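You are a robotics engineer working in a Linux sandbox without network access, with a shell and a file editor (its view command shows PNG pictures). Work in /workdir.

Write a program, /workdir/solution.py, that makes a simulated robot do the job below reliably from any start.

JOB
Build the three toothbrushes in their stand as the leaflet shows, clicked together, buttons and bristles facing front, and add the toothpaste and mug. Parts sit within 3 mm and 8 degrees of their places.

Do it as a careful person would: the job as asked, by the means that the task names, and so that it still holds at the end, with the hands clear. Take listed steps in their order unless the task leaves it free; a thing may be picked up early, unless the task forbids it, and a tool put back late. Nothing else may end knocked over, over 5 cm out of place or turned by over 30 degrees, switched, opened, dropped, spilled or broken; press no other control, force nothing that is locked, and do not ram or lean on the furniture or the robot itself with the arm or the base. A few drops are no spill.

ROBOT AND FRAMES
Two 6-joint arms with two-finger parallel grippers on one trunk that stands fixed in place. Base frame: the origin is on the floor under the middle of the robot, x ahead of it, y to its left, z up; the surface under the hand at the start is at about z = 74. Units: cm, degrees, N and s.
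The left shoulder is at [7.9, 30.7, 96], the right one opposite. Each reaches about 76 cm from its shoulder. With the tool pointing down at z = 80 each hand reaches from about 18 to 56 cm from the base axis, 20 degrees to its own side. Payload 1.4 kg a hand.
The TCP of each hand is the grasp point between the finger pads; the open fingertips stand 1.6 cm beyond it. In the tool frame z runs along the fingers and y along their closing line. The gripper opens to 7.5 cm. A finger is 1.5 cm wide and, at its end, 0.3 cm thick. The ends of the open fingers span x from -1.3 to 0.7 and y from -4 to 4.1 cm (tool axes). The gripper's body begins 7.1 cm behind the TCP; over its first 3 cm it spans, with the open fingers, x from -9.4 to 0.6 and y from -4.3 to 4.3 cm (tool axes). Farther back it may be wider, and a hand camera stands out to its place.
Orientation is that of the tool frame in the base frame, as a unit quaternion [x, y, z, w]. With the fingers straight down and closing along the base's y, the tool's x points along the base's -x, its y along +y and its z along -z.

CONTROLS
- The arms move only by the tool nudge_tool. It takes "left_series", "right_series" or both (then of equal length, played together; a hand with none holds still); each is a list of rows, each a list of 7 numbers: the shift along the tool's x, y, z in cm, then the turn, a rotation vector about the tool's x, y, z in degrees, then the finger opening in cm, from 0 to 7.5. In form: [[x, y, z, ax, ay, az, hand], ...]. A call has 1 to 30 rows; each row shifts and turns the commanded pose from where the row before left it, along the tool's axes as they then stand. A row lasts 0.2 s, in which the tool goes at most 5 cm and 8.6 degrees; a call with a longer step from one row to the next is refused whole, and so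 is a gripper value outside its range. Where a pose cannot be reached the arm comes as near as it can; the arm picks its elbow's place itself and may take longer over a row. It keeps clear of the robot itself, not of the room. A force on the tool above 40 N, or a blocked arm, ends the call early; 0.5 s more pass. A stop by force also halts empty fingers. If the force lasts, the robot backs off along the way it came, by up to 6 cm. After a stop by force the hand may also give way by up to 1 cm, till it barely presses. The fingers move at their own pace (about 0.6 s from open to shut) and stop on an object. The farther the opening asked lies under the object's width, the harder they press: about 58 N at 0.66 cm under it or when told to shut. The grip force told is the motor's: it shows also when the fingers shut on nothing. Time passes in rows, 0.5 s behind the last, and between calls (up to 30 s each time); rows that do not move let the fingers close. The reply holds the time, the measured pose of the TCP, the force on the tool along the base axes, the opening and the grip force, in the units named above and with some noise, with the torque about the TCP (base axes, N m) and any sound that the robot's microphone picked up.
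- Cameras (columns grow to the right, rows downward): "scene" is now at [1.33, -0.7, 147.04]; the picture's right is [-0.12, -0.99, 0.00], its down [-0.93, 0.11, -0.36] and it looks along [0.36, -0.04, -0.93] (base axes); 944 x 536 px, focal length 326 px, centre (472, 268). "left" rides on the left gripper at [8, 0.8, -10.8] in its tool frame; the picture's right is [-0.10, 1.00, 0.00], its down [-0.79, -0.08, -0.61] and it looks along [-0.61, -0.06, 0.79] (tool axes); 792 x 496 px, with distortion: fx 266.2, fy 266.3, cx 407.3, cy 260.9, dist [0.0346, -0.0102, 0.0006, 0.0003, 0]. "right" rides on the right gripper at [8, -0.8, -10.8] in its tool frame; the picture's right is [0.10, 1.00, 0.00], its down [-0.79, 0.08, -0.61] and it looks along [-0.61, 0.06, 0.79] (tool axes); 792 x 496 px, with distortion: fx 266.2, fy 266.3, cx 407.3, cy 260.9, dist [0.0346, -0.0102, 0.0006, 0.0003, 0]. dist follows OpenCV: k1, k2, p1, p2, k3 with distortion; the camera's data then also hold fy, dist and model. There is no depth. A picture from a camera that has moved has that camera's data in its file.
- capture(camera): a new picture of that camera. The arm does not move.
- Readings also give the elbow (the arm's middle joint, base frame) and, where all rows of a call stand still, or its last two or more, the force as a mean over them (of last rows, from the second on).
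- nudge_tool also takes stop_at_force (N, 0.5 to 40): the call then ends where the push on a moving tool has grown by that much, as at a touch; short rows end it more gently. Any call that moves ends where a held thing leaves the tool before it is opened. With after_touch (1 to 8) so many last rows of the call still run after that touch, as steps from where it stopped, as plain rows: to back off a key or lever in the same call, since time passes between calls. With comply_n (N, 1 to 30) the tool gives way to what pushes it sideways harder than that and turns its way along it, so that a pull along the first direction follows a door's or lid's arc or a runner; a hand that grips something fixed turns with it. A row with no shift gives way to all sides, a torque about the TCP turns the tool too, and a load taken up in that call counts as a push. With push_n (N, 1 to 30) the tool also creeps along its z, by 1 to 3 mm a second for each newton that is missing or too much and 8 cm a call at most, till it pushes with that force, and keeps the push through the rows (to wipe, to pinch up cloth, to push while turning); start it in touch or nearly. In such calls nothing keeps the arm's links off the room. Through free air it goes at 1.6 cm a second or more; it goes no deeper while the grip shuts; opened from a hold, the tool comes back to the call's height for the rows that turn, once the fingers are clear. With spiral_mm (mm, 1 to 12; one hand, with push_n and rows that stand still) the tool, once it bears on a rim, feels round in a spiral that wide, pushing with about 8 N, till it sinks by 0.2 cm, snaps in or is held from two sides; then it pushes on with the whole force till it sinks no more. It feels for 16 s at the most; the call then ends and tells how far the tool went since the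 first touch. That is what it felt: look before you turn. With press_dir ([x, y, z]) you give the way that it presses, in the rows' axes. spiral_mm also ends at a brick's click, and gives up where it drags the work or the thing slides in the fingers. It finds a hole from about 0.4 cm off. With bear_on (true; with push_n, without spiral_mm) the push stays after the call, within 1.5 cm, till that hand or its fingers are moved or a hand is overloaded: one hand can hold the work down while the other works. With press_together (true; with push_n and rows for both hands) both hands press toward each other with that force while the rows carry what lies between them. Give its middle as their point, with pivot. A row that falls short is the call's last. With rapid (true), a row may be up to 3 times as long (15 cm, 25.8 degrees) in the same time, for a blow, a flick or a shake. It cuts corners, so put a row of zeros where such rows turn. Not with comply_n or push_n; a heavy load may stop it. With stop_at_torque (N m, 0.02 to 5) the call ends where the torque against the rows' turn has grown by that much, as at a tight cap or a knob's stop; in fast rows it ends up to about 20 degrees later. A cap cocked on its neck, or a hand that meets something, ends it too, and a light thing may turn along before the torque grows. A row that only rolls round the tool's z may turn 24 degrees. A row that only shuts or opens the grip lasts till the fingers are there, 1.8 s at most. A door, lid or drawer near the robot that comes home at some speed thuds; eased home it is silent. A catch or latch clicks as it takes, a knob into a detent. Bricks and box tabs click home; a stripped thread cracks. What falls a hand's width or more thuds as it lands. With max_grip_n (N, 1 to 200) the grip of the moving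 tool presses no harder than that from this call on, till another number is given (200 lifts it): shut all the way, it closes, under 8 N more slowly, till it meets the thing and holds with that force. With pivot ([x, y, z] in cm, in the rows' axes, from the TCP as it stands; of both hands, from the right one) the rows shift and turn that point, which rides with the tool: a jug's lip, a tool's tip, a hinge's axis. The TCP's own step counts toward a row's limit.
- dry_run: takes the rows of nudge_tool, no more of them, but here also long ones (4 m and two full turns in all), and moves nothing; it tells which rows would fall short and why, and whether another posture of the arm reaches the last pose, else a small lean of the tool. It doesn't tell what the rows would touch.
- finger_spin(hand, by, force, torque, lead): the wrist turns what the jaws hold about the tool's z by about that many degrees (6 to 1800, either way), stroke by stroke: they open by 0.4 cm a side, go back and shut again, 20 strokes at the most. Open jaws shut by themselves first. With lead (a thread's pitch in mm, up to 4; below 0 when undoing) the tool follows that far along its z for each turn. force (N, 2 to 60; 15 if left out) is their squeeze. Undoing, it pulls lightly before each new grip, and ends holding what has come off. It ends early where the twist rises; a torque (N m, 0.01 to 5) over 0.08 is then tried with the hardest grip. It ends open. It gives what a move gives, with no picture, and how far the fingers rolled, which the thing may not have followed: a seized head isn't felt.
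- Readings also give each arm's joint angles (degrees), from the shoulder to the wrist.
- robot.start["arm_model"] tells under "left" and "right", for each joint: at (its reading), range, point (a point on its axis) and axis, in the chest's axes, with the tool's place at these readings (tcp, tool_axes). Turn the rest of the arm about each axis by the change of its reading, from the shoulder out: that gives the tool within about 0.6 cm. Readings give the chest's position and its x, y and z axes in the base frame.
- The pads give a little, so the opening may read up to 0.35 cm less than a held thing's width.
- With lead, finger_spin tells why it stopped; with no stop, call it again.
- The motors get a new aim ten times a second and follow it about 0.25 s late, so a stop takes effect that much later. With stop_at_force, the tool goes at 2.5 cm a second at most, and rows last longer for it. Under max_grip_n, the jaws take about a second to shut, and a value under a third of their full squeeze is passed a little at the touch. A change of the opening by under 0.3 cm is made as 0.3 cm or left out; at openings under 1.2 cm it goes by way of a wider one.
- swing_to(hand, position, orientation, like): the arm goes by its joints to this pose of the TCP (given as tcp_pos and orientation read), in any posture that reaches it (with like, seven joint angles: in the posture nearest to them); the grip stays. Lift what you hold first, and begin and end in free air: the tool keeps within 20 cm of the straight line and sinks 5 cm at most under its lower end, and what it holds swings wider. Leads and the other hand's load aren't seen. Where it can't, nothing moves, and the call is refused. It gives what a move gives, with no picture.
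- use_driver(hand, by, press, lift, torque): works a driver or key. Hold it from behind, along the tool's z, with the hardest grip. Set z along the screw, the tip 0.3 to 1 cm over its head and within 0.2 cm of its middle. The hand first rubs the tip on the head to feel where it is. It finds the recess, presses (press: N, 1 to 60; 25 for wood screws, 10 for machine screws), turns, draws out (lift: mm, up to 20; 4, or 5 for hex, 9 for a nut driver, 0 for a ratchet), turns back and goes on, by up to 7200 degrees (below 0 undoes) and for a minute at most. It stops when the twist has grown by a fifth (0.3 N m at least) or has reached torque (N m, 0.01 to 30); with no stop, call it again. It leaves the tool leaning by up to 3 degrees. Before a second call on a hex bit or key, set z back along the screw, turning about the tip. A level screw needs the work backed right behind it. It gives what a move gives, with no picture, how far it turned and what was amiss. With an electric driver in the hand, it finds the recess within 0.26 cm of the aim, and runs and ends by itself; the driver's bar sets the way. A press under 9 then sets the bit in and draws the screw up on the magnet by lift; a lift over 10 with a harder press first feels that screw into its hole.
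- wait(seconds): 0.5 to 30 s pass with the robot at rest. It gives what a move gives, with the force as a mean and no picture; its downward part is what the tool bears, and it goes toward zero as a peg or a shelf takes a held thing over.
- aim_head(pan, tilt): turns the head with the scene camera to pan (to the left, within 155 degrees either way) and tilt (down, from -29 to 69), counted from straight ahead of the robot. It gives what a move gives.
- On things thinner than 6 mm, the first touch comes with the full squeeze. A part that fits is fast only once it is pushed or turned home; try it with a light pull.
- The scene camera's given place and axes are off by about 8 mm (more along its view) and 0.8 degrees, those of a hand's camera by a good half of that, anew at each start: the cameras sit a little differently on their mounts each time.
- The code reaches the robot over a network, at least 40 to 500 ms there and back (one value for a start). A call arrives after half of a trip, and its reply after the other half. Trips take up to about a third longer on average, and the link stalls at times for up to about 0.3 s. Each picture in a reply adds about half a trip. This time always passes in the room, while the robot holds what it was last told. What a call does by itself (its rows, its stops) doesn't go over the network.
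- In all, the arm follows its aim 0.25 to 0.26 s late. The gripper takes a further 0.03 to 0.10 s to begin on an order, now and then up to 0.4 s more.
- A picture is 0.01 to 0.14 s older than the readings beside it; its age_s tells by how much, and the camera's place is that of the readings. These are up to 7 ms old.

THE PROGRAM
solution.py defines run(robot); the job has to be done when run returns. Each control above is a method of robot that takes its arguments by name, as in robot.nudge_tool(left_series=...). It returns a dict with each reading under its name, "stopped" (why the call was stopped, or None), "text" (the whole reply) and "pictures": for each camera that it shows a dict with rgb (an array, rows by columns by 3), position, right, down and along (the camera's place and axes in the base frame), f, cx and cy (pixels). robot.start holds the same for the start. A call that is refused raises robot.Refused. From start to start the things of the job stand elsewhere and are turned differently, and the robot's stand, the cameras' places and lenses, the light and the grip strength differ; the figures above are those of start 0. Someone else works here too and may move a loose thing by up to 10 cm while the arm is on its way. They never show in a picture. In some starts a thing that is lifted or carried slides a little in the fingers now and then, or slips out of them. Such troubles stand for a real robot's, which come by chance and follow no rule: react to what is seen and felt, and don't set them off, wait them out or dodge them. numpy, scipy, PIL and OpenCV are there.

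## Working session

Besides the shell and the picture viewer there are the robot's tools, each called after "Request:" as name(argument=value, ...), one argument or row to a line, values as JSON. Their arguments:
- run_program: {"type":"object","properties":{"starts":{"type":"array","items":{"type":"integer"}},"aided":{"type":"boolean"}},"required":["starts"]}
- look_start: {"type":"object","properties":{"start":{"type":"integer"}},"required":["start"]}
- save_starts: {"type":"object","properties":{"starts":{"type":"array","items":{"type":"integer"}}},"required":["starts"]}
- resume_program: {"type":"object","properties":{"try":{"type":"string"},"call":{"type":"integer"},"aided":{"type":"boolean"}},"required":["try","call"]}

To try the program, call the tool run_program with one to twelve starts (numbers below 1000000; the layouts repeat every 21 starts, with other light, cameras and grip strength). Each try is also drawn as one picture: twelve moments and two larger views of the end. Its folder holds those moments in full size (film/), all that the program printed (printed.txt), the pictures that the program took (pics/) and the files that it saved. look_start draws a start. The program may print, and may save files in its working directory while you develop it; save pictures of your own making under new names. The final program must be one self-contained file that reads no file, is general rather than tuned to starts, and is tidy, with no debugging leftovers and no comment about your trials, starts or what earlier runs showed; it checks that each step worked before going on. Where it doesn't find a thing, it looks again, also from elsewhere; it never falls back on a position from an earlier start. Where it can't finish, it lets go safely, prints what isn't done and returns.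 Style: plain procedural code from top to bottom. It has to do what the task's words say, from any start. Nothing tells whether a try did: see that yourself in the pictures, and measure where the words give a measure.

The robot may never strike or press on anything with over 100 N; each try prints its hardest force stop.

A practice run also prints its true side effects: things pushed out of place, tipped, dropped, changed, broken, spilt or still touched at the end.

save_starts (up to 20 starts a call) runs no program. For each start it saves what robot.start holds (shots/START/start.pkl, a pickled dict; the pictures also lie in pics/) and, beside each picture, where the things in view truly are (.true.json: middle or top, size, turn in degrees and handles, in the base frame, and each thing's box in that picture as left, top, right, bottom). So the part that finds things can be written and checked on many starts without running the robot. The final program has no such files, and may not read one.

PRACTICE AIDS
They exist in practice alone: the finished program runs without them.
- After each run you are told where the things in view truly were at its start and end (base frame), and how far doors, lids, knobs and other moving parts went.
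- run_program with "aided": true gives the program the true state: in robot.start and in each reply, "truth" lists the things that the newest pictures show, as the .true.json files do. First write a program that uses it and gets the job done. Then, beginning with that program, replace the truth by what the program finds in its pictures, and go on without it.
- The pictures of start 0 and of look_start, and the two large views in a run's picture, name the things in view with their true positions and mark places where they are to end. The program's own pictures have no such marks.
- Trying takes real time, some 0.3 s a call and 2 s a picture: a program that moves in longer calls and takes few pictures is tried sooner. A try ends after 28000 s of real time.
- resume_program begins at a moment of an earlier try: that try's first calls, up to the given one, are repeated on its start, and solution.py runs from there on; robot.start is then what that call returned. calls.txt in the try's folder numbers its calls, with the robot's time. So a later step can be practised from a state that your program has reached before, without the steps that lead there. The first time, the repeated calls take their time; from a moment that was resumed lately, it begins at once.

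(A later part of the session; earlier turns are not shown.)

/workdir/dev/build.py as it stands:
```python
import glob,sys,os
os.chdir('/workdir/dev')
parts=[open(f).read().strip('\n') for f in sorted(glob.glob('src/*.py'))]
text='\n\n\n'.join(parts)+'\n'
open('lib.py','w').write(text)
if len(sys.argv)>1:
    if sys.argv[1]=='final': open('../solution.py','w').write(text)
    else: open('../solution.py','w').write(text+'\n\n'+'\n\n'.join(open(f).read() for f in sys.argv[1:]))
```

Request:
run_program(
  starts=[141,142,143,144,145,146,147,148,149,150,151,152],
)

```text
start 141: the program ran to its end; ended at 1316 s after 557 calls; force stops 0; side effects: tooth paste broken; picture: runs/041_start141/film.png
truly, at the start (base frame, cm): toothbrush stand middle [46.0, 10.0, 75.4], turned -90.0 degrees; battery sleeve middle [63.0, 56.5, 76.4], turned 64.0 degrees; toothbrush battery middle [37.2, 13.1, 76.5], turned 67.0 degrees; battery sleeve middle [47.9, 43.9, 76.4], turned 179.0 degrees; toothbrush battery middle [34.6, 8.2, 76.5], turned -13.0 degrees; battery sleeve middle [37.7, 49.5, 76.4], turned 9.0 degrees; toothbrush battery middle [37.0, 3.4, 76.5], turned 151.0 degrees; toothpaste tube middle [49.4, 35.2, 80.3], turned 153.0 degrees; tooth mug middle [54.4, 22.3, 78.2], turned -1.0 degrees; motor unit middle [51.3, -19.3, 80.0], turned -65.0 degrees; brush head middle [47.6, -28.3, 78.5], turned -65.0 degrees; motor unit middle [54.1, -25.2, 80.0], turned -65.0 degrees; brush head middle [42.0, -16.6, 78.5], turned -65.0 degrees; motor unit middle [48.5, -13.5, 80.0], turned -65.0 degrees; brush head middle [44.8, -22.4, 78.5], turned -65.0 degrees; cell block middle [31.0, 22.0, 74.9], turned -90.0 degrees
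truly, at the end (base frame, cm): toothbrush stand middle [46.0, 10.0, 75.4], turned -90.0 degrees; battery sleeve middle [46.4, 23.4, 77.2], turned 14.0 degrees; battery sleeve middle [46.4, 17.2, 77.2], turned 165.0 degrees; battery sleeve middle [46.4, 11.0, 77.2], turned -46.0 degrees; toothpaste tube middle [44.4, 9.2, 78.5], turned -170.0 degrees; tooth mug middle [46.0, -2.5, 79.0], turned 2.0 degrees; motor unit middle [46.4, 23.4, 84.0], turned -90.0 degrees; brush head middle [46.2, 23.4, 91.1], turned -90.0 degrees; motor unit middle [46.4, 17.2, 84.0], turned -91.0 degrees; brush head middle [46.2, 17.2, 91.1], turned -90.0 degrees; motor unit middle [46.4, 11.0, 84.0], turned -88.0 degrees; brush head middle [46.2, 11.0, 91.1], turned -91.0 degrees; cell block middle [31.0, 22.0, 74.9], turned -90.0 degrees
Not in place: tube

start 142: the program ran to its end; ended at 982 s after 407 calls; force stops 0; side effects: none; picture: runs/041_start142/film.png
truly, at the start (base frame, cm): toothbrush stand middle [40.4, 6.8, 75.4], turned -87.0 degrees; battery sleeve middle [20.9, 21.4, 76.4], turned 87.0 degrees; toothbrush battery middle [30.8, -3.7, 76.5], turned 136.0 degrees; battery sleeve middle [27.1, 5.5, 76.4], turned 61.0 degrees; toothbrush battery middle [55.4, 11.2, 76.5], turned -107.0 degrees; battery sleeve middle [31.8, 42.6, 76.4], turned -32.0 degrees; toothbrush battery middle [37.5, 36.3, 76.5], turned -129.0 degrees; toothpaste tube middle [58.4, 40.0, 80.3], turned 10.0 degrees; tooth mug middle [52.3, 22.8, 78.2], turned -131.0 degrees; motor unit middle [50.5, -23.9, 80.0], turned -108.0 degrees; brush head middle [41.6, -27.8, 78.5], turned -108.0 degrees; motor unit middle [48.4, -30.0, 80.0], turned -108.0 degrees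; brush head middle [45.6, -15.4, 78.5], turned -108.0 degrees; motor unit middle [52.5, -17.7, 80.0], turned -108.0 degrees; brush head middle [43.6, -21.6, 78.5], turned -108.0 degrees; cell block middle [26.0, 22.0, 74.9], turned -90.0 degrees
truly, at the end (base frame, cm): toothbrush stand middle [40.4, 6.9, 75.4], turned -87.0 degrees; battery sleeve middle [40.0, 20.4, 77.2], turned 109.0 degrees; battery sleeve middle [40.4, 14.1, 77.2], turned 110.0 degrees; battery sleeve middle [40.8, 7.8, 77.2], turned -132.0 degrees; toothpaste tube middle [41.2, 1.4, 81.1], turned -88.0 degrees; tooth mug middle [41.1, -5.6, 79.0], turned -163.0 degrees; motor unit middle [40.0, 20.4, 84.0], turned -88.0 degrees; brush head middle [39.8, 20.4, 91.1], turned -88.0 degrees; motor unit middle [40.4, 14.1, 84.0], turned -87.0 degrees; brush head middle [40.2, 14.1, 91.1], turned -87.0 degrees; motor unit middle [40.8, 7.8, 84.0], turned -87.0 degrees; brush head middle [40.6, 7.8, 91.1], turned -87.0 degrees; cell block middle [26.0, 22.0, 74.9], turned -90.0 degrees
All parts are in place.

start 143: the program ran to its end; ended at 1817 s after 726 calls; force stops 0; side effects: none; picture: runs/041_start143/film.png
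truly, at the start (base frame, cm): toothbrush stand middle [61.7, -4.0, 75.4], turned 68.0 degrees; battery sleeve middle [47.4, 12.8, 76.4], turned 46.0 degrees; toothbrush battery middle [56.2, 26.4, 76.5], turned -52.0 degrees; battery sleeve middle [41.3, 36.2, 76.4], turned -100.0 degrees; toothbrush battery middle [37.9, 25.1, 76.5], turned -61.0 degrees; battery sleeve middle [47.9, 18.4, 76.4], turned -171.0 degrees; toothbrush battery middle [48.3, 4.6, 76.5], turned -177.0 degrees; toothpaste tube middle [59.6, 37.4, 80.3], turned 101.0 degrees; tooth mug middle [66.4, 24.7, 78.2], turned 52.0 degrees; motor unit middle [48.3, -36.6, 80.0], turned -112.0 degrees; brush head middle [39.2, -40.0, 78.5], turned -112.0 degrees; motor unit middle [45.9, -42.7, 80.0], turned -112.0 degrees; brush head middle [44.0, -28.0, 78.5], turned -112.0 degrees; motor unit middle [50.7, -30.6, 80.0], turned -112.0 degrees; brush head middle [41.6, -34.0, 78.5], turned -112.0 degrees; peg board middle [45.0, -35.4, 75.3], turned -112.0 degrees
truly, at the end (base frame, cm): toothbrush stand middle [61.6, -4.0, 75.4], turned 68.0 degrees; battery sleeve middle [56.0, -16.4, 77.2], turned 18.0 degrees; battery sleeve middle [58.5, -10.5, 77.2], turned 172.0 degrees; battery sleeve middle [60.9, -4.6, 77.2], turned 169.0 degrees; toothpaste tube middle [56.4, 11.0, 80.3], turned 75.0 degrees; tooth mug middle [66.4, 7.5, 79.0], turned 28.0 degrees; motor unit middle [56.0, -16.4, 84.0], turned 70.0 degrees; brush head middle [56.2, -16.4, 91.1], turned 69.0 degrees; motor unit middle [58.5, -10.5, 84.0], turned 66.0 degrees; brush head middle [58.7, -10.6, 91.1], turned 66.0 degrees; motor unit middle [60.9, -4.6, 84.0], turned 68.0 degrees; brush head middle [61.1, -4.7, 91.1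], turned 68.0 degrees; peg board middle [44.8, -35.3, 75.3], turned -112.0 degrees
Not in place: tube

start 144: the program ran to its end; ended at 847 s after 359 calls; force stops 0; side effects: none; picture: runs/041_start144/film.png
truly, at the start (base frame, cm): toothbrush stand middle [42.6, -1.2, 75.4], turned -100.0 degrees; battery sleeve middle [39.9, 20.2, 76.4], turned 33.0 degrees; toothbrush battery middle [27.6, 32.6, 76.5], turned -130.0 degrees; battery sleeve middle [57.5, 21.4, 76.4], turned 29.0 degrees; toothbrush battery middle [57.5, 11.5, 76.5], turned -78.0 degrees; battery sleeve middle [67.9, 31.0, 76.4], turned -120.0 degrees; toothbrush battery middle [27.0, 1.4, 76.5], turned 3.0 degrees; toothpaste tube middle [56.2, -0.2, 80.3], turned -107.0 degrees; tooth mug middle [40.0, 27.1, 78.2], turned -89.0 degrees; motor unit middle [45.9, -30.0, 80.0], turned -53.0 degrees; brush head middle [44.0, -39.5, 78.5], turned -53.0 degrees; motor unit middle [49.8, -35.2, 80.0], turned -53.0 degrees; brush head middle [36.2, -29.1, 78.5], turned -53.0 degrees; motor unit middle [42.0, -24.8, 80.0], turned -53.0 degrees; brush head middle [40.1, -34.3, 78.5], turned -53.0 degrees; cell block middle [31.0, 12.0, 74.9], turned -90.0 degrees
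truly, at the end (base frame, cm): toothbrush stand middle [42.6, -1.2, 75.4], turned -100.0 degrees; battery sleeve middle [45.3, 12.0, 77.2], turned 65.0 degrees; battery sleeve middle [44.3, 5.8, 77.2], turned 35.0 degrees; battery sleeve middle [43.1, -0.4, 77.2], turned -152.0 degrees; toothpaste tube middle [42.0, -6.6, 81.1], turned -103.0 degrees; tooth mug middle [40.2, -13.5, 79.0], turned -150.0 degrees; motor unit middle [45.3, 12.0, 84.0], turned -102.0 degrees; brush head middle [45.1, 12.0, 91.1], turned -100.0 degrees; motor unit middle [44.3, 5.8, 84.0], turned -103.0 degrees; brush head middle [44.1, 5.8, 91.1], turned -102.0 degrees; motor unit middle [43.1, -0.4, 84.0], turned -100.0 degrees; brush head middle [42.9, -0.4, 91.1], turned -95.0 degrees; peg board middle [43.1, -32.2, 75.3], turned -53.0 degrees
All parts are in place.

start 145: the program ran to its end; ended at 894 s after 366 calls; force stops 0; side effects: none; picture: runs/041_start145/film.png
truly, at the start (base frame, cm): toothbrush stand middle [45.0, -4.4, 75.4], turned -86.0 degrees; battery sleeve middle [62.4, 32.9, 76.4], turned -27.0 degrees; toothbrush battery middle [26.0, 19.3, 76.5], turned 133.0 degrees; battery sleeve middle [58.4, 21.2, 76.4], turned 178.0 degrees; toothbrush battery middle [28.8, -5.1, 76.5], turned 72.0 degrees; battery sleeve middle [53.8, 0.3, 76.4], turned 140.0 degrees; toothbrush battery middle [23.2, 7.0, 76.5], turned 157.0 degrees; toothpaste tube middle [35.0, 25.9, 80.3], turned 83.0 degrees; tooth mug middle [48.4, 29.2, 78.2], turned -157.0 degrees; motor unit middle [53.3, -33.1, 80.0], turned -59.0 degrees; brush head middle [50.5, -42.3, 78.5], turned -59.0 degrees; motor unit middle [56.6, -38.6, 80.0], turned -59.0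 degrees; brush head middle [43.8, -31.2, 78.5], turned -59.0 degrees; motor unit middle [50.0, -27.5, 80.0], turned -59.0 degrees; brush head middle [47.1, -36.8, 78.5], turned -59.0 degrees; cell block middle [31.0, 12.0, 74.9], turned -90.0 degrees
truly, at the end (base frame, cm): toothbrush stand middle [45.0, -4.4, 75.4], turned -86.0 degrees; battery sleeve middle [44.5, 9.1, 77.2], turned -41.0 degrees; battery sleeve middle [44.9, 2.8, 77.2], turned 138.0 degrees; battery sleeve middle [45.4, -3.5, 77.2], turned 139.0 degrees; toothpaste tube middle [45.8, -9.8, 81.1], turned 95.0 degrees; tooth mug middle [45.9, -16.9, 79.0], turned 169.0 degrees; motor unit middle [44.5, 9.1, 84.0], turned -87.0 degrees; brush head middle [44.3, 9.1, 91.1], turned -87.0 degrees; motor unit middle [44.9, 2.8, 84.0], turned -88.0 degrees; brush head middle [44.7, 2.7, 91.1], turned -87.0 degrees; motor unit middle [45.4, -3.5, 84.0], turned -85.0 degrees; brush head middle [45.2, -3.5, 91.1], turned -86.0 degrees; peg board middle [50.0, -34.8, 75.3], turned -59.0 degrees
All parts are in place.

start 146: the program ran to its end; ended at 1069 s after 469 calls; force stops 0; side effects: none; picture: runs/041_start146/film.png
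truly, at the start (base frame, cm): toothbrush stand middle [49.9, -6.4, 75.4], turned -94.0 degrees; battery sleeve middle [66.0, 10.4, 76.4], turned 70.0 degrees; toothbrush battery middle [30.0, 0.4, 76.5], turned -66.0 degrees; battery sleeve middle [75.7, 28.2, 76.4], turned -4.0 degrees; toothbrush battery middle [40.1, -13.7, 76.5], turned -87.0 degrees; battery sleeve middle [46.5, 36.6, 76.4], turned 22.0 degrees; toothbrush battery middle [31.2, -21.5, 76.5], turned 33.0 degrees; toothpaste tube middle [62.9, 4.6, 80.3], turned 2.0 degrees; tooth mug middle [52.3, 19.1, 78.2], turned -167.0 degrees; motor unit middle [53.1, -38.3, 80.0], turned -113.0 degrees; brush head middle [44.0, -41.4, 78.5], turned -113.0 degrees; motor unit middle [50.6, -44.3, 80.0], turned -113.0 degrees; brush head middle [49.1, -29.5, 78.5], turned -113.0 degrees; motor unit middle [55.7, -32.3, 80.0], turned -113.0 degrees; brush head middle [46.5, -35.5, 78.5], turned -113.0 degrees; peg board middle [49.9, -36.9, 75.3], turned -113.0 degrees
truly, at the end (base frame, cm): toothbrush stand middle [49.9, -6.4, 75.4], turned -93.0 degrees; battery sleeve middle [51.0, 7.0, 77.2], turned 100.0 degrees; battery sleeve middle [50.7, 0.8, 77.2], turned -49.0 degrees; toothbrush battery middle [50.7, 0.8, 77.7], turned -74.0 degrees; battery sleeve middle [50.3, -5.5, 77.2], turned -18.0 degrees; toothbrush battery middle [50.2, -5.5, 77.7], turned 82.0 degrees; toothpaste tube middle [49.9, -11.9, 81.1], turned 86.0 degrees; tooth mug middle [49.1, -18.8, 79.0], turned -172.0 degrees; motor unit middle [51.0, 7.0, 84.0], turned -94.0 degrees; brush head middle [50.8, 7.0, 91.1], turned -94.0 degrees; motor unit middle [50.7, 0.8, 84.0], turned -93.0 degrees; brush head middle [50.5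, 0.8, 91.1], turned -94.0 degrees; motor unit middle [55.6, -32.3, 80.0], turned -113.0 degrees; brush head middle [46.4, -35.4, 78.5], turned -113.0 degrees; peg board middle [49.8, -36.9, 75.3], turned -113.0 degrees
Not in place: orange battery, orange motor, orange head

start 147: the program ran to its end; ended at 1084 s after 463 calls; force stops 0; side effects: none; picture: runs/041_start147/film.png
truly, at the start (base frame, cm): toothbrush stand middle [44.7, -14.9, 75.4], turned -151.0 degrees; battery sleeve middle [54.1, 36.6, 76.4], turned 113.0 degrees; toothbrush battery middle [58.0, 9.4, 76.5], turned 178.0 degrees; battery sleeve middle [47.0, 29.5, 76.4], turned 59.0 degrees; toothbrush battery middle [61.4, 14.2, 76.5], turned -67.0 degrees; battery sleeve middle [46.4, 5.1, 76.4], turned -149.0 degrees; toothbrush battery middle [43.2, 10.4, 76.5], turned 29.0 degrees; toothpaste tube middle [45.3, 41.0, 80.3], turned 30.0 degrees; tooth mug middle [54.7, 3.1, 78.2], turned -157.0 degrees; motor unit middle [49.9, -43.6, 80.0], turned -101.0 degrees; brush head middle [41.6, -48.7, 78.5], turned -101.0 degrees; motor unit middle [48.7, -50.0, 80.0], turned -101.0 degrees; brush head middle [44.1, -35.9, 78.5], turned -101.0 degrees; motor unit middle [51.1, -37.2, 80.0], turned -101.0 degrees; brush head middle [42.9, -42.3, 78.5], turned -101.0 degrees; peg board middle [46.5, -43.0, 75.3], turned -101.0 degrees
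truly, at the end (base frame, cm): toothbrush stand middle [44.7, -14.9, 75.4], turned -151.0 degrees; battery sleeve middle [56.8, -8.8, 77.2], turned 44.0 degrees; battery sleeve middle [51.3, -11.9, 77.2], turned 13.0 degrees; battery sleeve middle [45.7, -14.8, 77.2], turned -165.0 degrees; toothpaste tube middle [40.2, -18.0, 81.1], turned 27.0 degrees; tooth mug middle [33.8, -21.0, 79.0], turned -132.0 degrees; motor unit middle [56.8, -8.8, 84.0], turned -153.0 degrees; brush head middle [56.7, -8.6, 91.1], turned -155.0 degrees; motor unit middle [51.3, -11.9, 84.0], turned -152.0 degrees; brush head middle [51.2, -11.7, 91.1], turned -152.0 degrees; motor unit middle [45.7, -14.8, 84.0], turned -151.0 degrees; brush head middle [45.6, -14.6, 91.1], turned -153.0 degrees; peg board middle [46.4, -43.0, 75.3], turned -101.0 degrees
All parts are in place.

start 148: the program ran to its end; ended at 1092 s after 443 calls; force stops 0; side effects: none; picture: runs/041_start148/film.png
truly, at the start (base frame, cm): toothbrush stand middle [47.0, 0.7, 75.4], turned -103.0 degrees; battery sleeve middle [36.1, 22.1, 76.4], turned -6.0 degrees; toothbrush battery middle [34.2, 1.4, 76.5], turned -105.0 degrees; battery sleeve middle [33.5, 38.8, 76.4], turned 37.0 degrees; toothbrush battery middle [51.6, 26.9, 76.5], turned -78.0 degrees; battery sleeve middle [49.7, 52.5, 76.4], turned -126.0 degrees; toothbrush battery middle [54.0, 21.3, 76.5], turned 13.0 degrees; toothpaste tube middle [57.8, 28.4, 80.3], turned -147.0 degrees; tooth mug middle [56.6, 36.2, 78.2], turned 174.0 degrees; motor unit middle [44.5, -30.3, 80.0], turned -87.0 degrees; brush head middle [37.7, -37.2, 78.5], turned -87.0 degrees; motor unit middle [44.9, -36.8, 80.0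], turned -87.0 degrees; brush head middle [37.0, -24.2, 78.5], turned -87.0 degrees; motor unit middle [44.2, -23.8, 80.0], turned -87.0 degrees; brush head middle [37.4, -30.7, 78.5], turned -87.0 degrees; peg board middle [41.1, -30.5, 75.3], turned -87.0 degrees
truly, at the end (base frame, cm): toothbrush stand middle [47.0, 0.7, 75.4], turned -103.0 degrees; battery sleeve middle [50.5, 13.8, 77.2], turned 3.0 degrees; battery sleeve middle [49.0, 7.6, 77.2], turned 1.0 degrees; battery sleeve middle [47.6, 1.5, 77.2], turned -177.0 degrees; toothpaste tube middle [46.2, -4.6, 81.1], turned -101.0 degrees; tooth mug middle [44.0, -11.4, 79.0], turned -170.0 degrees; motor unit middle [50.5, 13.8, 84.0], turned -104.0 degrees; brush head middle [50.3, 13.8, 91.1], turned -102.0 degrees; motor unit middle [49.0, 7.6, 84.0], turned -106.0 degrees; brush head middle [48.8, 7.7, 91.1], turned -103.0 degrees; motor unit middle [47.6, 1.5, 84.0], turned -104.0 degrees; brush head middle [47.4, 1.6, 91.1], turned -105.0 degrees; peg board middle [40.7, -30.3, 75.3], turned -88.0 degrees
All parts are in place.

start 149: the program ran to its end; ended at 1244 s after 474 calls; force stops 0; side effects: none; picture: runs/041_start149/film.png
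truly, at the start (base frame, cm): toothbrush stand middle [66.7, -3.9, 75.4], turned -102.0 degrees; battery sleeve middle [41.2, -0.6, 76.4], turned 58.0 degrees; toothbrush battery middle [54.6, -1.7, 76.5], turned 159.0 degrees; battery sleeve middle [50.0, 28.1, 76.4], turned -124.0 degrees; toothbrush battery middle [47.8, 22.1, 76.5], turned 39.0 degrees; battery sleeve middle [46.6, 4.8, 76.4], turned 142.0 degrees; toothbrush battery middle [53.3, 7.2, 76.5], turned -148.0 degrees; toothpaste tube middle [38.7, 35.7, 80.3], turned -140.0 degrees; tooth mug middle [59.6, 20.5, 78.2], turned -93.0 degrees; motor unit middle [49.7, -21.8, 80.0], turned -108.0 degrees; brush head middle [40.9, -25.8, 78.5], turned -108.0 degrees; motor unit middle [47.7, -28.0, 80.0], turned -108.0 degrees; brush head middle [44.9, -13.4, 78.5], turned -108.0 degrees; motor unit middle [51.8, -15.7, 80.0], turned -108.0 degrees; brush head middle [42.9, -19.6, 78.5], turned -108.0 degrees; cell block middle [41.0, 12.0, 74.9], turned -90.0 degrees
truly, at the end (base frame, cm): toothbrush stand middle [66.7, -3.9, 75.4], turned -102.0 degrees; battery sleeve middle [70.0, 9.2, 77.2], turned 92.0 degrees; battery sleeve middle [68.6, 3.0, 77.2], turned -178.0 degrees; battery sleeve middle [67.2, -3.0, 77.2], turned 122.0 degrees; toothpaste tube middle [65.9, -9.3, 81.1], turned 81.0 degrees; tooth mug middle [64.0, -16.1, 79.0], turned -135.0 degrees; motor unit middle [70.0, 9.2, 84.0], turned -103.0 degrees; brush head middle [69.8, 9.2, 91.1], turned -102.0 degrees; motor unit middle [68.6, 3.0, 84.0], turned -104.0 degrees; brush head middle [68.4, 3.1, 91.1], turned -102.0 degrees; motor unit middle [67.2, -3.0, 84.0], turned -104.0 degrees; brush head middle [67.0, -2.9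, 91.1], turned -101.0 degrees
All parts are in place.

start 150: the program ran to its end; ended at 909 s after 383 calls; force stops 0; side effects: none; picture: runs/041_start150/film.png
truly, at the start (base frame, cm): toothbrush stand middle [46.8, -2.4, 75.4], turned -83.0 degrees; battery sleeve middle [61.3, 13.0, 76.4], turned 161.0 degrees; toothbrush battery middle [25.5, 11.6, 76.5], turned -44.0 degrees; battery sleeve middle [49.6, 40.8, 76.4], turned 60.0 degrees; toothbrush battery middle [31.3, 24.9, 76.5], turned 168.0 degrees; battery sleeve middle [56.8, 28.7, 76.4], turned 133.0 degrees; toothbrush battery middle [55.8, 6.1, 76.5], turned 105.0 degrees; toothpaste tube middle [35.7, 43.3, 80.3], turned -147.0 degrees; tooth mug middle [47.3, 25.1, 78.2], turned 7.0 degrees; motor unit middle [47.0, -36.3, 80.0], turned -92.0 degrees; brush head middle [39.6, -42.5, 78.5], turned -92.0 degrees; motor unit middle [46.8, -42.8, 80.0], turned -92.0 degrees; brush head middle [40.1, -29.5, 78.5], turned -92.0 degrees; motor unit middle [47.3, -29.8, 80.0], turned -92.0 degrees; brush head middle [39.8, -36.0, 78.5], turned -92.0 degrees; cell block middle [31.0, 12.0, 74.9], turned -90.0 degrees
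truly, at the end (base frame, cm): toothbrush stand middle [46.8, -2.4, 75.4], turned -83.0 degrees; battery sleeve middle [45.6, 11.0, 77.2], turned 172.0 degrees; battery sleeve middle [46.4, 4.8, 77.2], turned 20.0 degrees; battery sleeve middle [47.1, -1.4, 77.2], turned 110.0 degrees; toothpaste tube middle [47.9, -7.7, 81.1], turned 96.0 degrees; tooth mug middle [48.1, -14.8, 79.0], turned -24.0 degrees; motor unit middle [45.6, 11.0, 84.0], turned -86.0 degrees; brush head middle [45.4, 11.0, 91.1], turned -82.0 degrees; motor unit middle [46.4, 4.8, 84.0], turned -84.0 degrees; brush head middle [46.2, 4.7, 91.1], turned -83.0 degrees; motor unit middle [47.1, -1.4, 84.0], turned -84.0 degrees; brush head middle [46.9, -1.5, 91.1], turned -84.0 degrees; peg board middle [43.2, -36.2, 75.3], turned -92.0 degrees
All parts are in place.

start 151: the program ran to its end; ended at 1280 s after 518 calls; force stops 0; side effects: none; picture: runs/041_start151/film.png
truly, at the start (base frame, cm): toothbrush stand middle [47.1, -2.4, 75.4], turned 90.0 degrees; battery sleeve middle [24.1, 2.5, 76.4], turned 127.0 degrees; toothbrush battery middle [49.6, 46.2, 76.5], turned 149.0 degrees; battery sleeve middle [55.0, -1.4, 76.4], turned -4.0 degrees; toothbrush battery middle [32.1, -17.0, 76.5], turned 63.0 degrees; battery sleeve middle [30.9, 26.3, 76.4], turned -86.0 degrees; toothbrush battery middle [37.2, 10.9, 76.5], turned 168.0 degrees; toothpaste tube middle [55.9, 33.8, 80.3], turned 47.0 degrees; tooth mug middle [49.6, 22.4, 78.2], turned 54.0 degrees; motor unit middle [55.9, -33.2, 80.0], turned -87.0 degrees; brush head middle [49.1, -40.1, 78.5], turned -87.0 degrees; motor unit middle [56.3, -39.7, 80.0], turned -87.0 degrees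; brush head middle [48.3, -27.1, 78.5], turned -87.0 degrees; motor unit middle [55.5, -26.7, 80.0], turned -87.0 degrees; brush head middle [48.7, -33.6, 78.5], turned -87.0 degrees; cell block middle [31.0, 12.0, 74.9], turned -90.0 degrees
truly, at the end (base frame, cm): toothbrush stand middle [47.1, -2.4, 75.4], turned 90.0 degrees; battery sleeve middle [46.8, -15.9, 77.2], turned 76.0 degrees; battery sleeve middle [46.8, -9.7, 77.2], turned -15.0 degrees; battery sleeve middle [46.8, -3.3, 77.2], turned -72.0 degrees; toothpaste tube middle [32.6, -1.0, 80.3], turned -46.0 degrees; tooth mug middle [47.1, 10.0, 79.0], turned 40.0 degrees; motor unit middle [46.8, -15.9, 84.0], turned 91.0 degrees; brush head middle [47.0, -15.9, 91.1], turned 90.0 degrees; motor unit middle [46.8, -9.7, 84.0], turned 90.0 degrees; brush head middle [47.0, -9.7, 91.1], turned 89.0 degrees; motor unit middle [46.8, -3.3, 84.0], turned 89.0 degrees; brush head middle [47.0, -3.3, 91.1], turned 91.0 degrees
Not in place: tube

start 152: the program ran to its end; ended at 1039 s after 391 calls; force stops 0; side effects: none; picture: runs/041_start152/film.png
truly, at the start (base frame, cm): toothbrush stand middle [49.5, 0.7, 75.4], turned -88.0 degrees; battery sleeve middle [60.0, -1.1, 76.4], turned -179.0 degrees; toothbrush battery middle [30.5, -10.9, 76.5], turned 177.0 degrees; battery sleeve middle [36.1, 27.2, 76.4], turned 102.0 degrees; toothbrush battery middle [41.9, 8.4, 76.5], turned 19.0 degrees; battery sleeve middle [41.5, 12.9, 76.4], turned 28.0 degrees; toothbrush battery middle [52.8, 36.1, 76.5], turned 44.0 degrees; toothpaste tube middle [70.9, 22.1, 80.3], turned -45.0 degrees; tooth mug middle [43.7, 27.0, 78.2], turned 41.0 degrees; motor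 unit middle [56.3, -38.4, 80.0], turned -103.0 degrees; brush head middle [47.8, -43.1, 78.5], turned -103.0 degrees; motor unit middle [54.8, -44.7, 80.0], turned -103.0 degrees; brush head middle [50.7, -30.4, 78.5], turned -103.0 degrees; motor unit middle [57.8, -32.1, 80.0], turned -103.0 degrees; brush head middle [49.3, -36.8, 78.5], turned -103.0 degrees; cell block middle [36.0, 12.0, 74.9], turned -90.0 degrees
truly, at the end (base frame, cm): toothbrush stand middle [49.5, 0.7, 75.4], turned -88.0 degrees; battery sleeve middle [49.4, 14.2, 77.2], turned -162.0 degrees; battery sleeve middle [49.6, 7.8, 77.2], turned 107.0 degrees; battery sleeve middle [49.8, 1.6, 77.2], turned 17.0 degrees; toothpaste tube middle [50.2, -4.8, 81.1], turned 90.0 degrees; tooth mug middle [49.9, -11.9, 79.0], turned 42.0 degrees; motor unit middle [49.4, 14.2, 84.0], turned -90.0 degrees; brush head middle [49.2, 14.2, 91.1], turned -88.0 degrees; motor unit middle [49.6, 7.8, 84.0], turned -91.0 degrees; brush head middle [49.4, 7.8, 91.1], turned -89.0 degrees; motor unit middle [49.8, 1.6, 84.0], turned -89.0 degrees; brush head middle [49.6, 1.6, 91.1], turned -90.0 degrees; peg board middle [52.3, -37.5, 75.3], turned -103.0 degrees
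All parts are in place.
```

```bash
cd /workdir; ls runs | tail -14; ls runs/041_start141; wc -l runs/041_start141/calls.txt; tail -3 runs/041_start141/calls.txt | cut -c1-300; diff -rq dev/src dev/src_041; cat dev/hooks.py | cut -c1-260; cat dev/log.py | cut -c1-220
```

```text
040_start139
040_start140
041_start141
041_start142
041_start143
041_start144
041_start145
041_start146
041_start147
041_start148
041_start149
041_start150
041_start151
041_start152
calls.txt
film
film.png
pics
printed.txt
solution.py
557 runs/041_start141/calls.txt
555 1315.4 s nudge_tool
556 1316.2 s nudge_tool
557 1316.2 s capture
# ---- development hooks
NAMES={'sleeve':'battery sleeve','battery':'toothbrush battery','motor':'motor unit','head':'brush head','tube':'toothpaste tube','mug':'tooth mug'}
TS=[None]
def tr(kind,p):
    T=TRUTH[0] or [];s=[t for t in T if t['name']=='toothbrush stand'];c=[t for t in T if t['name']==NAMES[kind]]
    if s: TS[0]=upright([*s[0]['centre'][:2],74],s[0]['yaw'])
    if not c or TS[0] is None or p is None: return ''
    S=W[0]['stand']['pose'];p=TS[0]@inv(upright([*S[:2,3],74],yaw_of(S)))@p;mid=carry(p,[[0,0,SIZES[kind][2]/2]])[0]
    t=min(c,key=lambda t:norm(t['centre']-mid))
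    return f"|true {t['centre']-mid} z{t['foot_top_z'][0]} t{t['tilt']}"+(f" y{wrap(t['yaw']-yaw_of(p),TURN_PERIOD[kind]):.0f}" if kind in TURN_PERIOD else '')
def nm(t): return t['kind']+'.'+t.get('hole',t['colour'])[0]
def sh(k=1): return ' '.join(f"{f['share']:.2f}" for f in LOG[-1]['fits'][-k:])
def hook(name,after=None,before=None):
    f=globals()[name]
    def g(*a,**k):
        b=before(*a) if before else None;r=f(*a,**k)
        if after: after(r,b,*a)
        return r
    globals()[name]=g
R=lambda:W[0]['robot']
def _dl(w,t,l):
    T=l['tool'];P=t['pose']@T
    note('==',nm(t),l['arm']['hand'],'head',round(yaw_of(P@FINGERS_DOWN)),'pitch',round(np.degrees(np.arcsin(-P[2,0]))),f"cost {l['cost']:.1f}",
      f"FALLEN rel {tilt_of(T@FINGERS_DOWN):.0f} level {T[2,3]:.1f} open {l['opening']:.1f}" if fallen(t) else '','' if l['to_seat'] else f"relay {l['goal'][:2,3]} tilt {tilt_of(l['goal']):.0f}",'call',R().n)
hook('do_leg',lambda r,b,w,t,l:note('  END',r,'placed',t['placed']),_dl)
def _wo(w,t): CUR[0]=[k for k,x in enumerate(w['things']) if x is t][0]
hook('work_on',lambda r,b,w,t:r or note('  STALL',nm(t),t['stalls']+1),_wo)
def ps(t): return None if t['pose'] is None else f"{middle_of(t)} tilt {tilt_of(t['pose']):.0f} to {np.degrees(np.arctan2(*t['pose'][1::-1,2])):.0f}"
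hook('inspect',lambda r,b,w,t:note('  INSPECT',R().n,nm(t),r,ps(t),tr(t['kind'],t['pose'])))
hook('see_turn',lambda r,b,w,v,t:note('  turn',R().n,nm(t),r and f"off {wrap(r[0]-yaw_of(w['stand']['pose'])):.1f} doubt {r[1]:.1f} "+tr(t['kind'],upright(t['pose'][:3,3],r[0]))))
hook('find_turn',lambda r,b,w,t:note('  TURN',R().n,nm(t),f"doubt {t['yaw_doubt']:.1f}",tr(t['kind'],t['pose'])))
hook('see_home',lambda r,b,w,a,t,e:note('  home' if r else '  NOT HOME',R().n))
hook('follow_stand',lambda r,b,w,a,v:note('  FOLLOW STAND',step_between(b,w['stand']['pose'])),lambda w,a,v:w['stand']['pose'])
hook('see_part',lambda r,b,w,v,t,s,*_:note('  see',R().n,r,sh(3),np.r_[(t['pose']-b)[:3,3],step_between(b,t['pose'])[5]],tr(t['kind'],t['pose'])),lambda w,v,t,s,*_:t['pose'])
hook('see_board',lambda r,b,w,v:note('  board',sh(),step_between(b,w['board']['pose'])[[0,1,5]]),lambda w,v:w['board']['pose'])
def _sl(r,h,w,a,v):
    t,n=a['load']
    if not r: return note('  LOAD GONE',R().n,a['width']) 
    F=upright([0,0,0],yaw_of(v['tool']@FINGERS_DOWN))[:3,:3].T
    note('  load',R().n,'w',a['width'],sh(11),'foot',F@(v['tool']@n-v['tool']@h)[:3,3],'rot',F@(v['tool']@h)[:3,:3]@step_between(h,n)[3:],tr(t['kind'],v['tool']@n))
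hook('see_load',_sl,lambda w,a,v:a['load'][1])
hook('see_seat',lambda r,b,w,a,v:note('  seat',sh(1+(base_of(w,a['load'][0]) is not None)),None if r is None else f"base {(r-seat_of(w,a['load'][0]))[:2,3]} foot {foot_over(a,r)-[0,0,a['load'][0]['rim']]}"),lambda w,a,v:w['stand']['pose'])
def _sk(r,b,a,t,*s):
    F=upright([0,0,0],yaw_of(t@FINGERS_DOWN))[:3,:3].T;th=a['load'][0];S=seat_of(W[0],th)
    rel=lambda T:F@((T@a['load'][1])[:3,3]-S[:3,3])+[0,0,th['home']-th['rim']]
    if norm(rel(t)[:2])>3: return note('  SINK',R().n,'short',(tool_at(a)-t)[:3,3])
    x=''
    if PEEK and th['kind']=='head':
        q=a['joints'];look(a);a['joints']=q
        x=[(k['name'][:5],k['centre'],k['foot_top_z'][0],k['tilt'],k['yaw']) for k in TRUTH[0] or [] if k['name'] in ('motor unit','brush head') and norm(np.array(k['centre'][:2])-S[:2,3])<2.5]
    note('  SINK',R().n,*s,'aim',rel(t),'from',rel(b),'end',rel(tool_at(a)),x)
PEEK=False;FINAL=True
hook('sink',_sk,lambda a,*_:tool_at(a))
hook('press_home',lambda r,b,a,s:note('  PRESS',r,'calls',R().n-b,'foot',foot_over(a,s)),lambda a,s:R().n)
hook('relocate',lambda r,b,w,v,t,*_:note('  RELOCATE',R().n,nm(t),r,ps(t),tr(t['kind'],t['pose'])))
hook('gone',lambda r,b,w,v,t,*_:r and note('  GONE',R().n,nm(t)))
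hook('look_for',None,lambda w,t:note('  SEARCH',nm(t)))
hook('take',lambda r,b,w,t,l:r or note('  TAKE FAILED width',l['arm']['width']))
hook('calibrate',lambda r,b,w,a:note('calibrated',a['hand'],a['ready'],len(a['sights']),R().n))
_run2=run
def run(robot):
    _run2(robot)
    if TRUTH[0] and FINAL:
        r=robot.capture(camera='scene');TRUTH[0]=r['truth']
        for t in W[0]['parts']: note('FINAL',nm(t),t['placed'],tr(t['kind'],seat_of(W[0],t)))
hook('set_fingers',lambda r,b,a,*_:note('  grip',R().n,a['width'],R().last[a['hand']+'_grip_force']))

hook('route',lambda r,b,w,a,g,o,k:(a['load'] or r[1].min()<1 or k>4) and note('  route' if k<4 and r[1].min()>.3 else '  ROUTE',R().n,k,'top',round(tool_at(a,r[0])[:,2,3].max()-74,1),'gaps',r[1][[0,r[1].argmin(),-1]]))
hook('can_seat',lambda r,b,*a:r or note('  CANNOT SEAT'))
hook('in_sleeve',lambda r,b,*a:note('  in sleeve',r,sh(2)))
hook('plan_early_leg',lambda r,b,w,t:r and note('  EARLY',nm(t)))
hook('put_aside',None,lambda *a:note('  PUT ASIDE'))
hook('back_out',lambda r,b,a,s:r or note('  STUCK ON SEAT'))
hook('face_front',lambda r,b,w,t,l:R().n-b>1 and note('  TWIST CHECK calls',R().n-b),lambda *a:R().n)
hook('see_askew',lambda r,b,w,v,t:note('  askew',R().n,nm(t),sh(),r and round(r,1),tr('head',t['pose'])))
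# ---- development logging
import pickle as _pk, time as _tm, sys as _sys, traceback as _tb
np.set_printoptions(precision=2,suppress=True,linewidth=200)
LOG=[];CUR=[None];TRUTH=[None];_F=open('notes.txt','w');_T0=_tm.time()
def note(*a): print(*a,file=_F,flush=True)
class Spy:
    def __init__(s,r): s.r=r;s.start=r.start;s.Refused=r.Refused;s.n=0;s.k=-1
    def __getattr__(s,k):
        f=getattr(s.r,k)
        def g(**kw):
            r=f(**kw);s.n+=1
            if k=='capture':
                s.k+=1;TRUTH[0]=r.get('truth');s.pic=r['pictures'][kw['camera']]
                if kw['camera']=='scene' and not hasattr(s,'saved') and TRUTH[0]: s.saved=1;_pk.dump(dict(pic=s.pic,truth=TRUTH[0]),open('scene.pkl','wb'))
            else:
                s.last=r
                extra=[l for l in r['text'].split('\n') if l and not l.startswith(('t:','stops so far','left_','right_','chest','head','left joints','right joints'))]
                if extra or r['stopped']: note('   #',s.n,'TEXT',str(extra)[:170])
            return r
        return g
_look=look
def look(arm):
    q=arm['joints'];v=_look(arm);R=arm['robot'];fr=_sys._getframe(1)
    LOG.append(dict(n=R.n,k=R.k,where=fr.f_code.co_name if fr.f_code.co_name!='look_at' else fr.f_back.f_code.co_name,hand=arm['hand'],pic={k:x for k,x in R.pic.items() if k!='rgb'},truth=TRUTH[0],read=q,
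       arm={k:arm[k] for k in('hand','joints','aim','lag','width','opening','mount','told_mount','model','doubt','wood')},extra=dict(table=W[0].get('table'),scene_error=W[0]['scene_error'],state=[(t['pegged'],t['yaw_doub
       things=[(t['kind'],t['colour'],None if t['pose'] is None else t['pose'].copy(),t['placed']) for t in W[0]['things']],fits=[]))
    v['n']=R.n;return v
_fit=fit
def fit(view,shape,pose,spread,search=0.0,blockers=(),frame=None):
    r=_fit(view,shape,pose,spread,search,blockers,frame)
    if LOG and view.get('n')==LOG[-1]['n'] and len(LOG[-1]['fits'])<16: LOG[-1]['fits'].append(dict(by=_sys._getframe(1).f_code.co_name,prior=pose,**{k:r[k] for k in('pose','share','count','found','blur') if k in r},**({
    return r
W=[None];_nw=new_world
def new_world(robot): W[0]=_nw(robot);return W[0]
_run=run
def run(robot):
    try: _run(Spy(robot))
    except Exception: note(_tb.format_exc());print(_tb.format_exc()[-600:])
    finally:
        note('real',round(_tm.time()-_T0),'cpu',round(_tm.process_time()));_pk.dump(LOG,open('log.pkl','wb'));_pk.dump(SCENES,open('scenes.pkl','wb'))
_sv=scene_view;SCENES=[]
def scene_view(world):
    v=_sv(world);R=world['robot']
    SCENES.append(dict(n=R.n,k=R.k,view={k:x for k,x in v.items() if k not in('rgb','robot')},arms=[{k:a[k] for k in('hand','joints','model')} for a in world['arms']],truth=TRUTH[0],
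       things=[(t['kind'],t['colour'],None if t['pose'] is None else t['pose'].copy(),t['placed']) for t in world['things']]))
    return v
```

View /workdir/runs/041_start141/film.png

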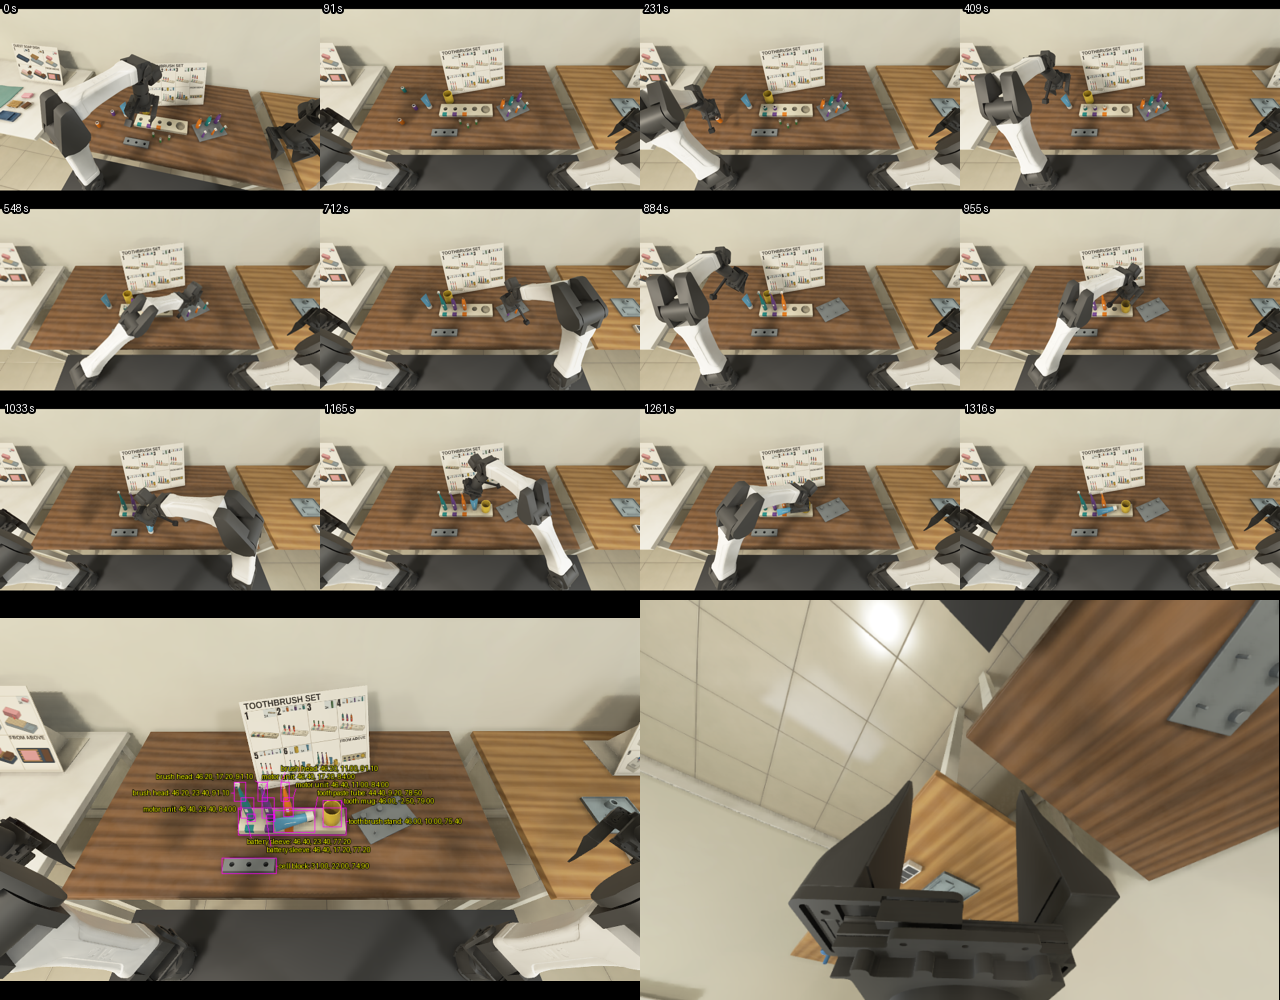

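```bash
cd /workdir/dev; python3 build.py log.py hooks.py
```

```text
(no output)
```

Request:
run_program(
  starts=[141,143,146,151],
  aided=true,
)

```text
start 141: the program ran to its end; ended at 1015 s after 435 calls; force stops 0; side effects: none; picture: runs/042_start141/film.png
truly, at the start (base frame, cm): toothbrush stand middle [46.0, 10.0, 75.4], turned -90.0 degrees; battery sleeve middle [63.0, 56.5, 76.4], turned 64.0 degrees; toothbrush battery middle [37.2, 13.1, 76.5], turned 67.0 degrees; battery sleeve middle [47.9, 43.9, 76.4], turned 179.0 degrees; toothbrush battery middle [34.6, 8.2, 76.5], turned -13.0 degrees; battery sleeve middle [37.7, 49.5, 76.4], turned 9.0 degrees; toothbrush battery middle [37.0, 3.4, 76.5], turned 151.0 degrees; toothpaste tube middle [49.4, 35.2, 80.3], turned 153.0 degrees; tooth mug middle [54.4, 22.3, 78.2], turned -1.0 degrees; motor unit middle [51.3, -19.3, 80.0], turned -65.0 degrees; brush head middle [47.6, -28.3, 78.5], turned -65.0 degrees; motor unit middle [54.1, -25.2, 80.0], turned -65.0 degrees; brush head middle [42.0, -16.6, 78.5], turned -65.0 degrees; motor unit middle [48.5, -13.5, 80.0], turned -65.0 degrees; brush head middle [44.8, -22.4, 78.5], turned -65.0 degrees; cell block middle [31.0, 22.0, 74.9], turned -90.0 degrees
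truly, at the end (base frame, cm): toothbrush stand middle [46.0, 10.0, 75.4], turned -90.0 degrees; battery sleeve middle [46.3, 23.5, 77.2], turned 45.0 degrees; battery sleeve middle [46.4, 17.2, 77.2], turned 135.0 degrees; battery sleeve middle [46.4, 11.0, 77.2], turned -45.0 degrees; toothpaste tube middle [46.4, 4.6, 81.1], turned 87.0 degrees; tooth mug middle [45.9, -2.6, 79.0], turned -15.0 degrees; motor unit middle [46.3, 23.5, 84.0], turned -90.0 degrees; brush head middle [46.1, 23.5, 91.1], turned -90.0 degrees; motor unit middle [46.4, 17.2, 84.0], turned -92.0 degrees; brush head middle [46.2, 17.2, 91.1], turned -90.0 degrees; motor unit middle [46.4, 11.0, 84.0], turned -88.0 degrees; brush head middle [46.1, 11.0, 91.1], turned -91.0 degrees; cell block middle [31.0, 22.0, 74.9], turned -90.0 degrees
All parts are in place.

start 143: the program ran to its end; ended at 1291 s after 528 calls; force stops 0; side effects: none; picture: runs/042_start143/film.png
truly, at the start (base frame, cm): toothbrush stand middle [61.7, -4.0, 75.4], turned 68.0 degrees; battery sleeve middle [47.4, 12.8, 76.4], turned 46.0 degrees; toothbrush battery middle [56.2, 26.4, 76.5], turned -52.0 degrees; battery sleeve middle [41.3, 36.2, 76.4], turned -100.0 degrees; toothbrush battery middle [37.9, 25.1, 76.5], turned -61.0 degrees; battery sleeve middle [47.9, 18.4, 76.4], turned -171.0 degrees; toothbrush battery middle [48.3, 4.6, 76.5], turned -177.0 degrees; toothpaste tube middle [59.6, 37.4, 80.3], turned 101.0 degrees; tooth mug middle [66.4, 24.7, 78.2], turned 52.0 degrees; motor unit middle [48.3, -36.6, 80.0], turned -112.0 degrees; brush head middle [39.2, -40.0, 78.5], turned -112.0 degrees; motor unit middle [45.9, -42.7, 80.0], turned -112.0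 degrees; brush head middle [44.0, -28.0, 78.5], turned -112.0 degrees; motor unit middle [50.7, -30.6, 80.0], turned -112.0 degrees; brush head middle [41.6, -34.0, 78.5], turned -112.0 degrees; peg board middle [45.0, -35.4, 75.3], turned -112.0 degrees
truly, at the end (base frame, cm): toothbrush stand middle [61.6, -4.0, 75.4], turned 68.0 degrees; battery sleeve middle [56.1, -16.4, 77.2], turned 5.0 degrees; battery sleeve middle [58.5, -10.5, 77.2], turned -97.0 degrees; battery sleeve middle [60.9, -4.7, 77.2], turned 173.0 degrees; toothpaste tube middle [63.3, 1.1, 81.1], turned 64.0 degrees; tooth mug middle [66.4, 7.4, 79.0], turned 30.0 degrees; motor unit middle [56.1, -16.4, 84.0], turned 67.0 degrees; brush head middle [56.3, -16.5, 91.1], turned 67.0 degrees; motor unit middle [58.5, -10.5, 84.0], turned 66.0 degrees; brush head middle [58.7, -10.6, 91.1], turned 67.0 degrees; motor unit middle [60.9, -4.7, 84.0], turned 67.0 degrees; brush head middle [61.1, -4.7, 91.1], turned 68.0 degrees; peg board middle [44.8, -35.3, 75.3], turned -111.0 degrees
All parts are in place.

start 146: the program ran to its end; ended at 862 s after 386 calls; force stops 0; side effects: none; picture: runs/042_start146/film.png
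truly, at the start (base frame, cm): toothbrush stand middle [49.9, -6.4, 75.4], turned -94.0 degrees; battery sleeve middle [66.0, 10.4, 76.4], turned 70.0 degrees; toothbrush battery middle [30.0, 0.4, 76.5], turned -66.0 degrees; battery sleeve middle [75.7, 28.2, 76.4], turned -4.0 degrees; toothbrush battery middle [40.1, -13.7, 76.5], turned -87.0 degrees; battery sleeve middle [46.5, 36.6, 76.4], turned 22.0 degrees; toothbrush battery middle [31.2, -21.5, 76.5], turned 33.0 degrees; toothpaste tube middle [62.9, 4.6, 80.3], turned 2.0 degrees; tooth mug middle [52.3, 19.1, 78.2], turned -167.0 degrees; motor unit middle [53.1, -38.3, 80.0], turned -113.0 degrees; brush head middle [44.0, -41.4, 78.5], turned -113.0 degrees; motor unit middle [50.6, -44.3, 80.0], turned -113.0 degrees; brush head middle [49.1, -29.5, 78.5], turned -113.0 degrees; motor unit middle [55.7, -32.3, 80.0], turned -113.0 degrees; brush head middle [46.5, -35.5, 78.5], turned -113.0 degrees; peg board middle [49.9, -36.9, 75.3], turned -113.0 degrees
truly, at the end (base frame, cm): toothbrush stand middle [49.9, -6.4, 75.4], turned -94.0 degrees; battery sleeve middle [51.1, 7.1, 77.2], turned 102.0 degrees; toothbrush battery middle [51.1, 7.0, 77.7], turned -54.0 degrees; battery sleeve middle [50.8, 0.8, 77.2], turned -44.0 degrees; toothbrush battery middle [50.8, 0.8, 77.7], turned -76.0 degrees; battery sleeve middle [50.3, -5.5, 77.2], turned -18.0 degrees; toothbrush battery middle [50.3, -5.5, 77.7], turned 95.0 degrees; toothpaste tube middle [49.9, -11.9, 81.1], turned 86.0 degrees; tooth mug middle [49.1, -18.9, 79.0], turned -157.0 degrees; motor unit middle [51.1, 7.1, 84.0], turned -93.0 degrees; brush head middle [50.9, 7.1, 91.1], turned -93.0 degrees; motor unit middle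 [50.8, 0.8, 84.0], turned -90.0 degrees; brush head middle [50.6, 0.8, 91.1], turned -91.0 degrees; motor unit middle [50.3, -5.5, 84.0], turned -94.0 degrees; brush head middle [50.1, -5.5, 91.1], turned -94.0 degrees; peg board middle [49.7, -36.9, 75.3], turned -113.0 degrees
All parts are in place.

start 151: the program ran to its end; ended at 1520 s after 593 calls; force stops 0; side effects: none; picture: runs/042_start151/film.png
truly, at the start (base frame, cm): toothbrush stand middle [47.1, -2.4, 75.4], turned 90.0 degrees; battery sleeve middle [24.1, 2.5, 76.4], turned 127.0 degrees; toothbrush battery middle [49.6, 46.2, 76.5], turned 149.0 degrees; battery sleeve middle [55.0, -1.4, 76.4], turned -4.0 degrees; toothbrush battery middle [32.1, -17.0, 76.5], turned 63.0 degrees; battery sleeve middle [30.9, 26.3, 76.4], turned -86.0 degrees; toothbrush battery middle [37.2, 10.9, 76.5], turned 168.0 degrees; toothpaste tube middle [55.9, 33.8, 80.3], turned 47.0 degrees; tooth mug middle [49.6, 22.4, 78.2], turned 54.0 degrees; motor unit middle [55.9, -33.2, 80.0], turned -87.0 degrees; brush head middle [49.1, -40.1, 78.5], turned -87.0 degrees; motor unit middle [56.3, -39.7, 80.0], turned -87.0 degrees; brush head middle [48.3, -27.1, 78.5], turned -87.0 degrees; motor unit middle [55.5, -26.7, 80.0], turned -87.0 degrees; brush head middle [48.7, -33.6, 78.5], turned -87.0 degrees; cell block middle [31.0, 12.0, 74.9], turned -90.0 degrees
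truly, at the end (base frame, cm): toothbrush stand middle [47.1, -2.4, 75.4], turned 90.0 degrees; battery sleeve middle [46.8, -15.9, 77.2], turned 75.0 degrees; battery sleeve middle [46.8, -9.6, 77.2], turned -15.0 degrees; battery sleeve middle [46.8, -3.4, 77.2], turned -45.0 degrees; toothpaste tube middle [32.2, -0.3, 80.3], turned -47.0 degrees; tooth mug middle [47.1, 10.1, 79.0], turned 41.0 degrees; motor unit middle [46.8, -15.9, 84.0], turned 91.0 degrees; brush head middle [47.0, -15.9, 91.1], turned 90.0 degrees; motor unit middle [46.8, -9.6, 84.0], turned 92.0 degrees; brush head middle [47.0, -9.6, 91.1], turned 90.0 degrees; motor unit middle [46.8, -3.4, 84.0], turned 92.0 degrees; brush head middle [47.0, -3.3, 91.1], turned 91.0 degrees
Not in place: orange head, tube
```

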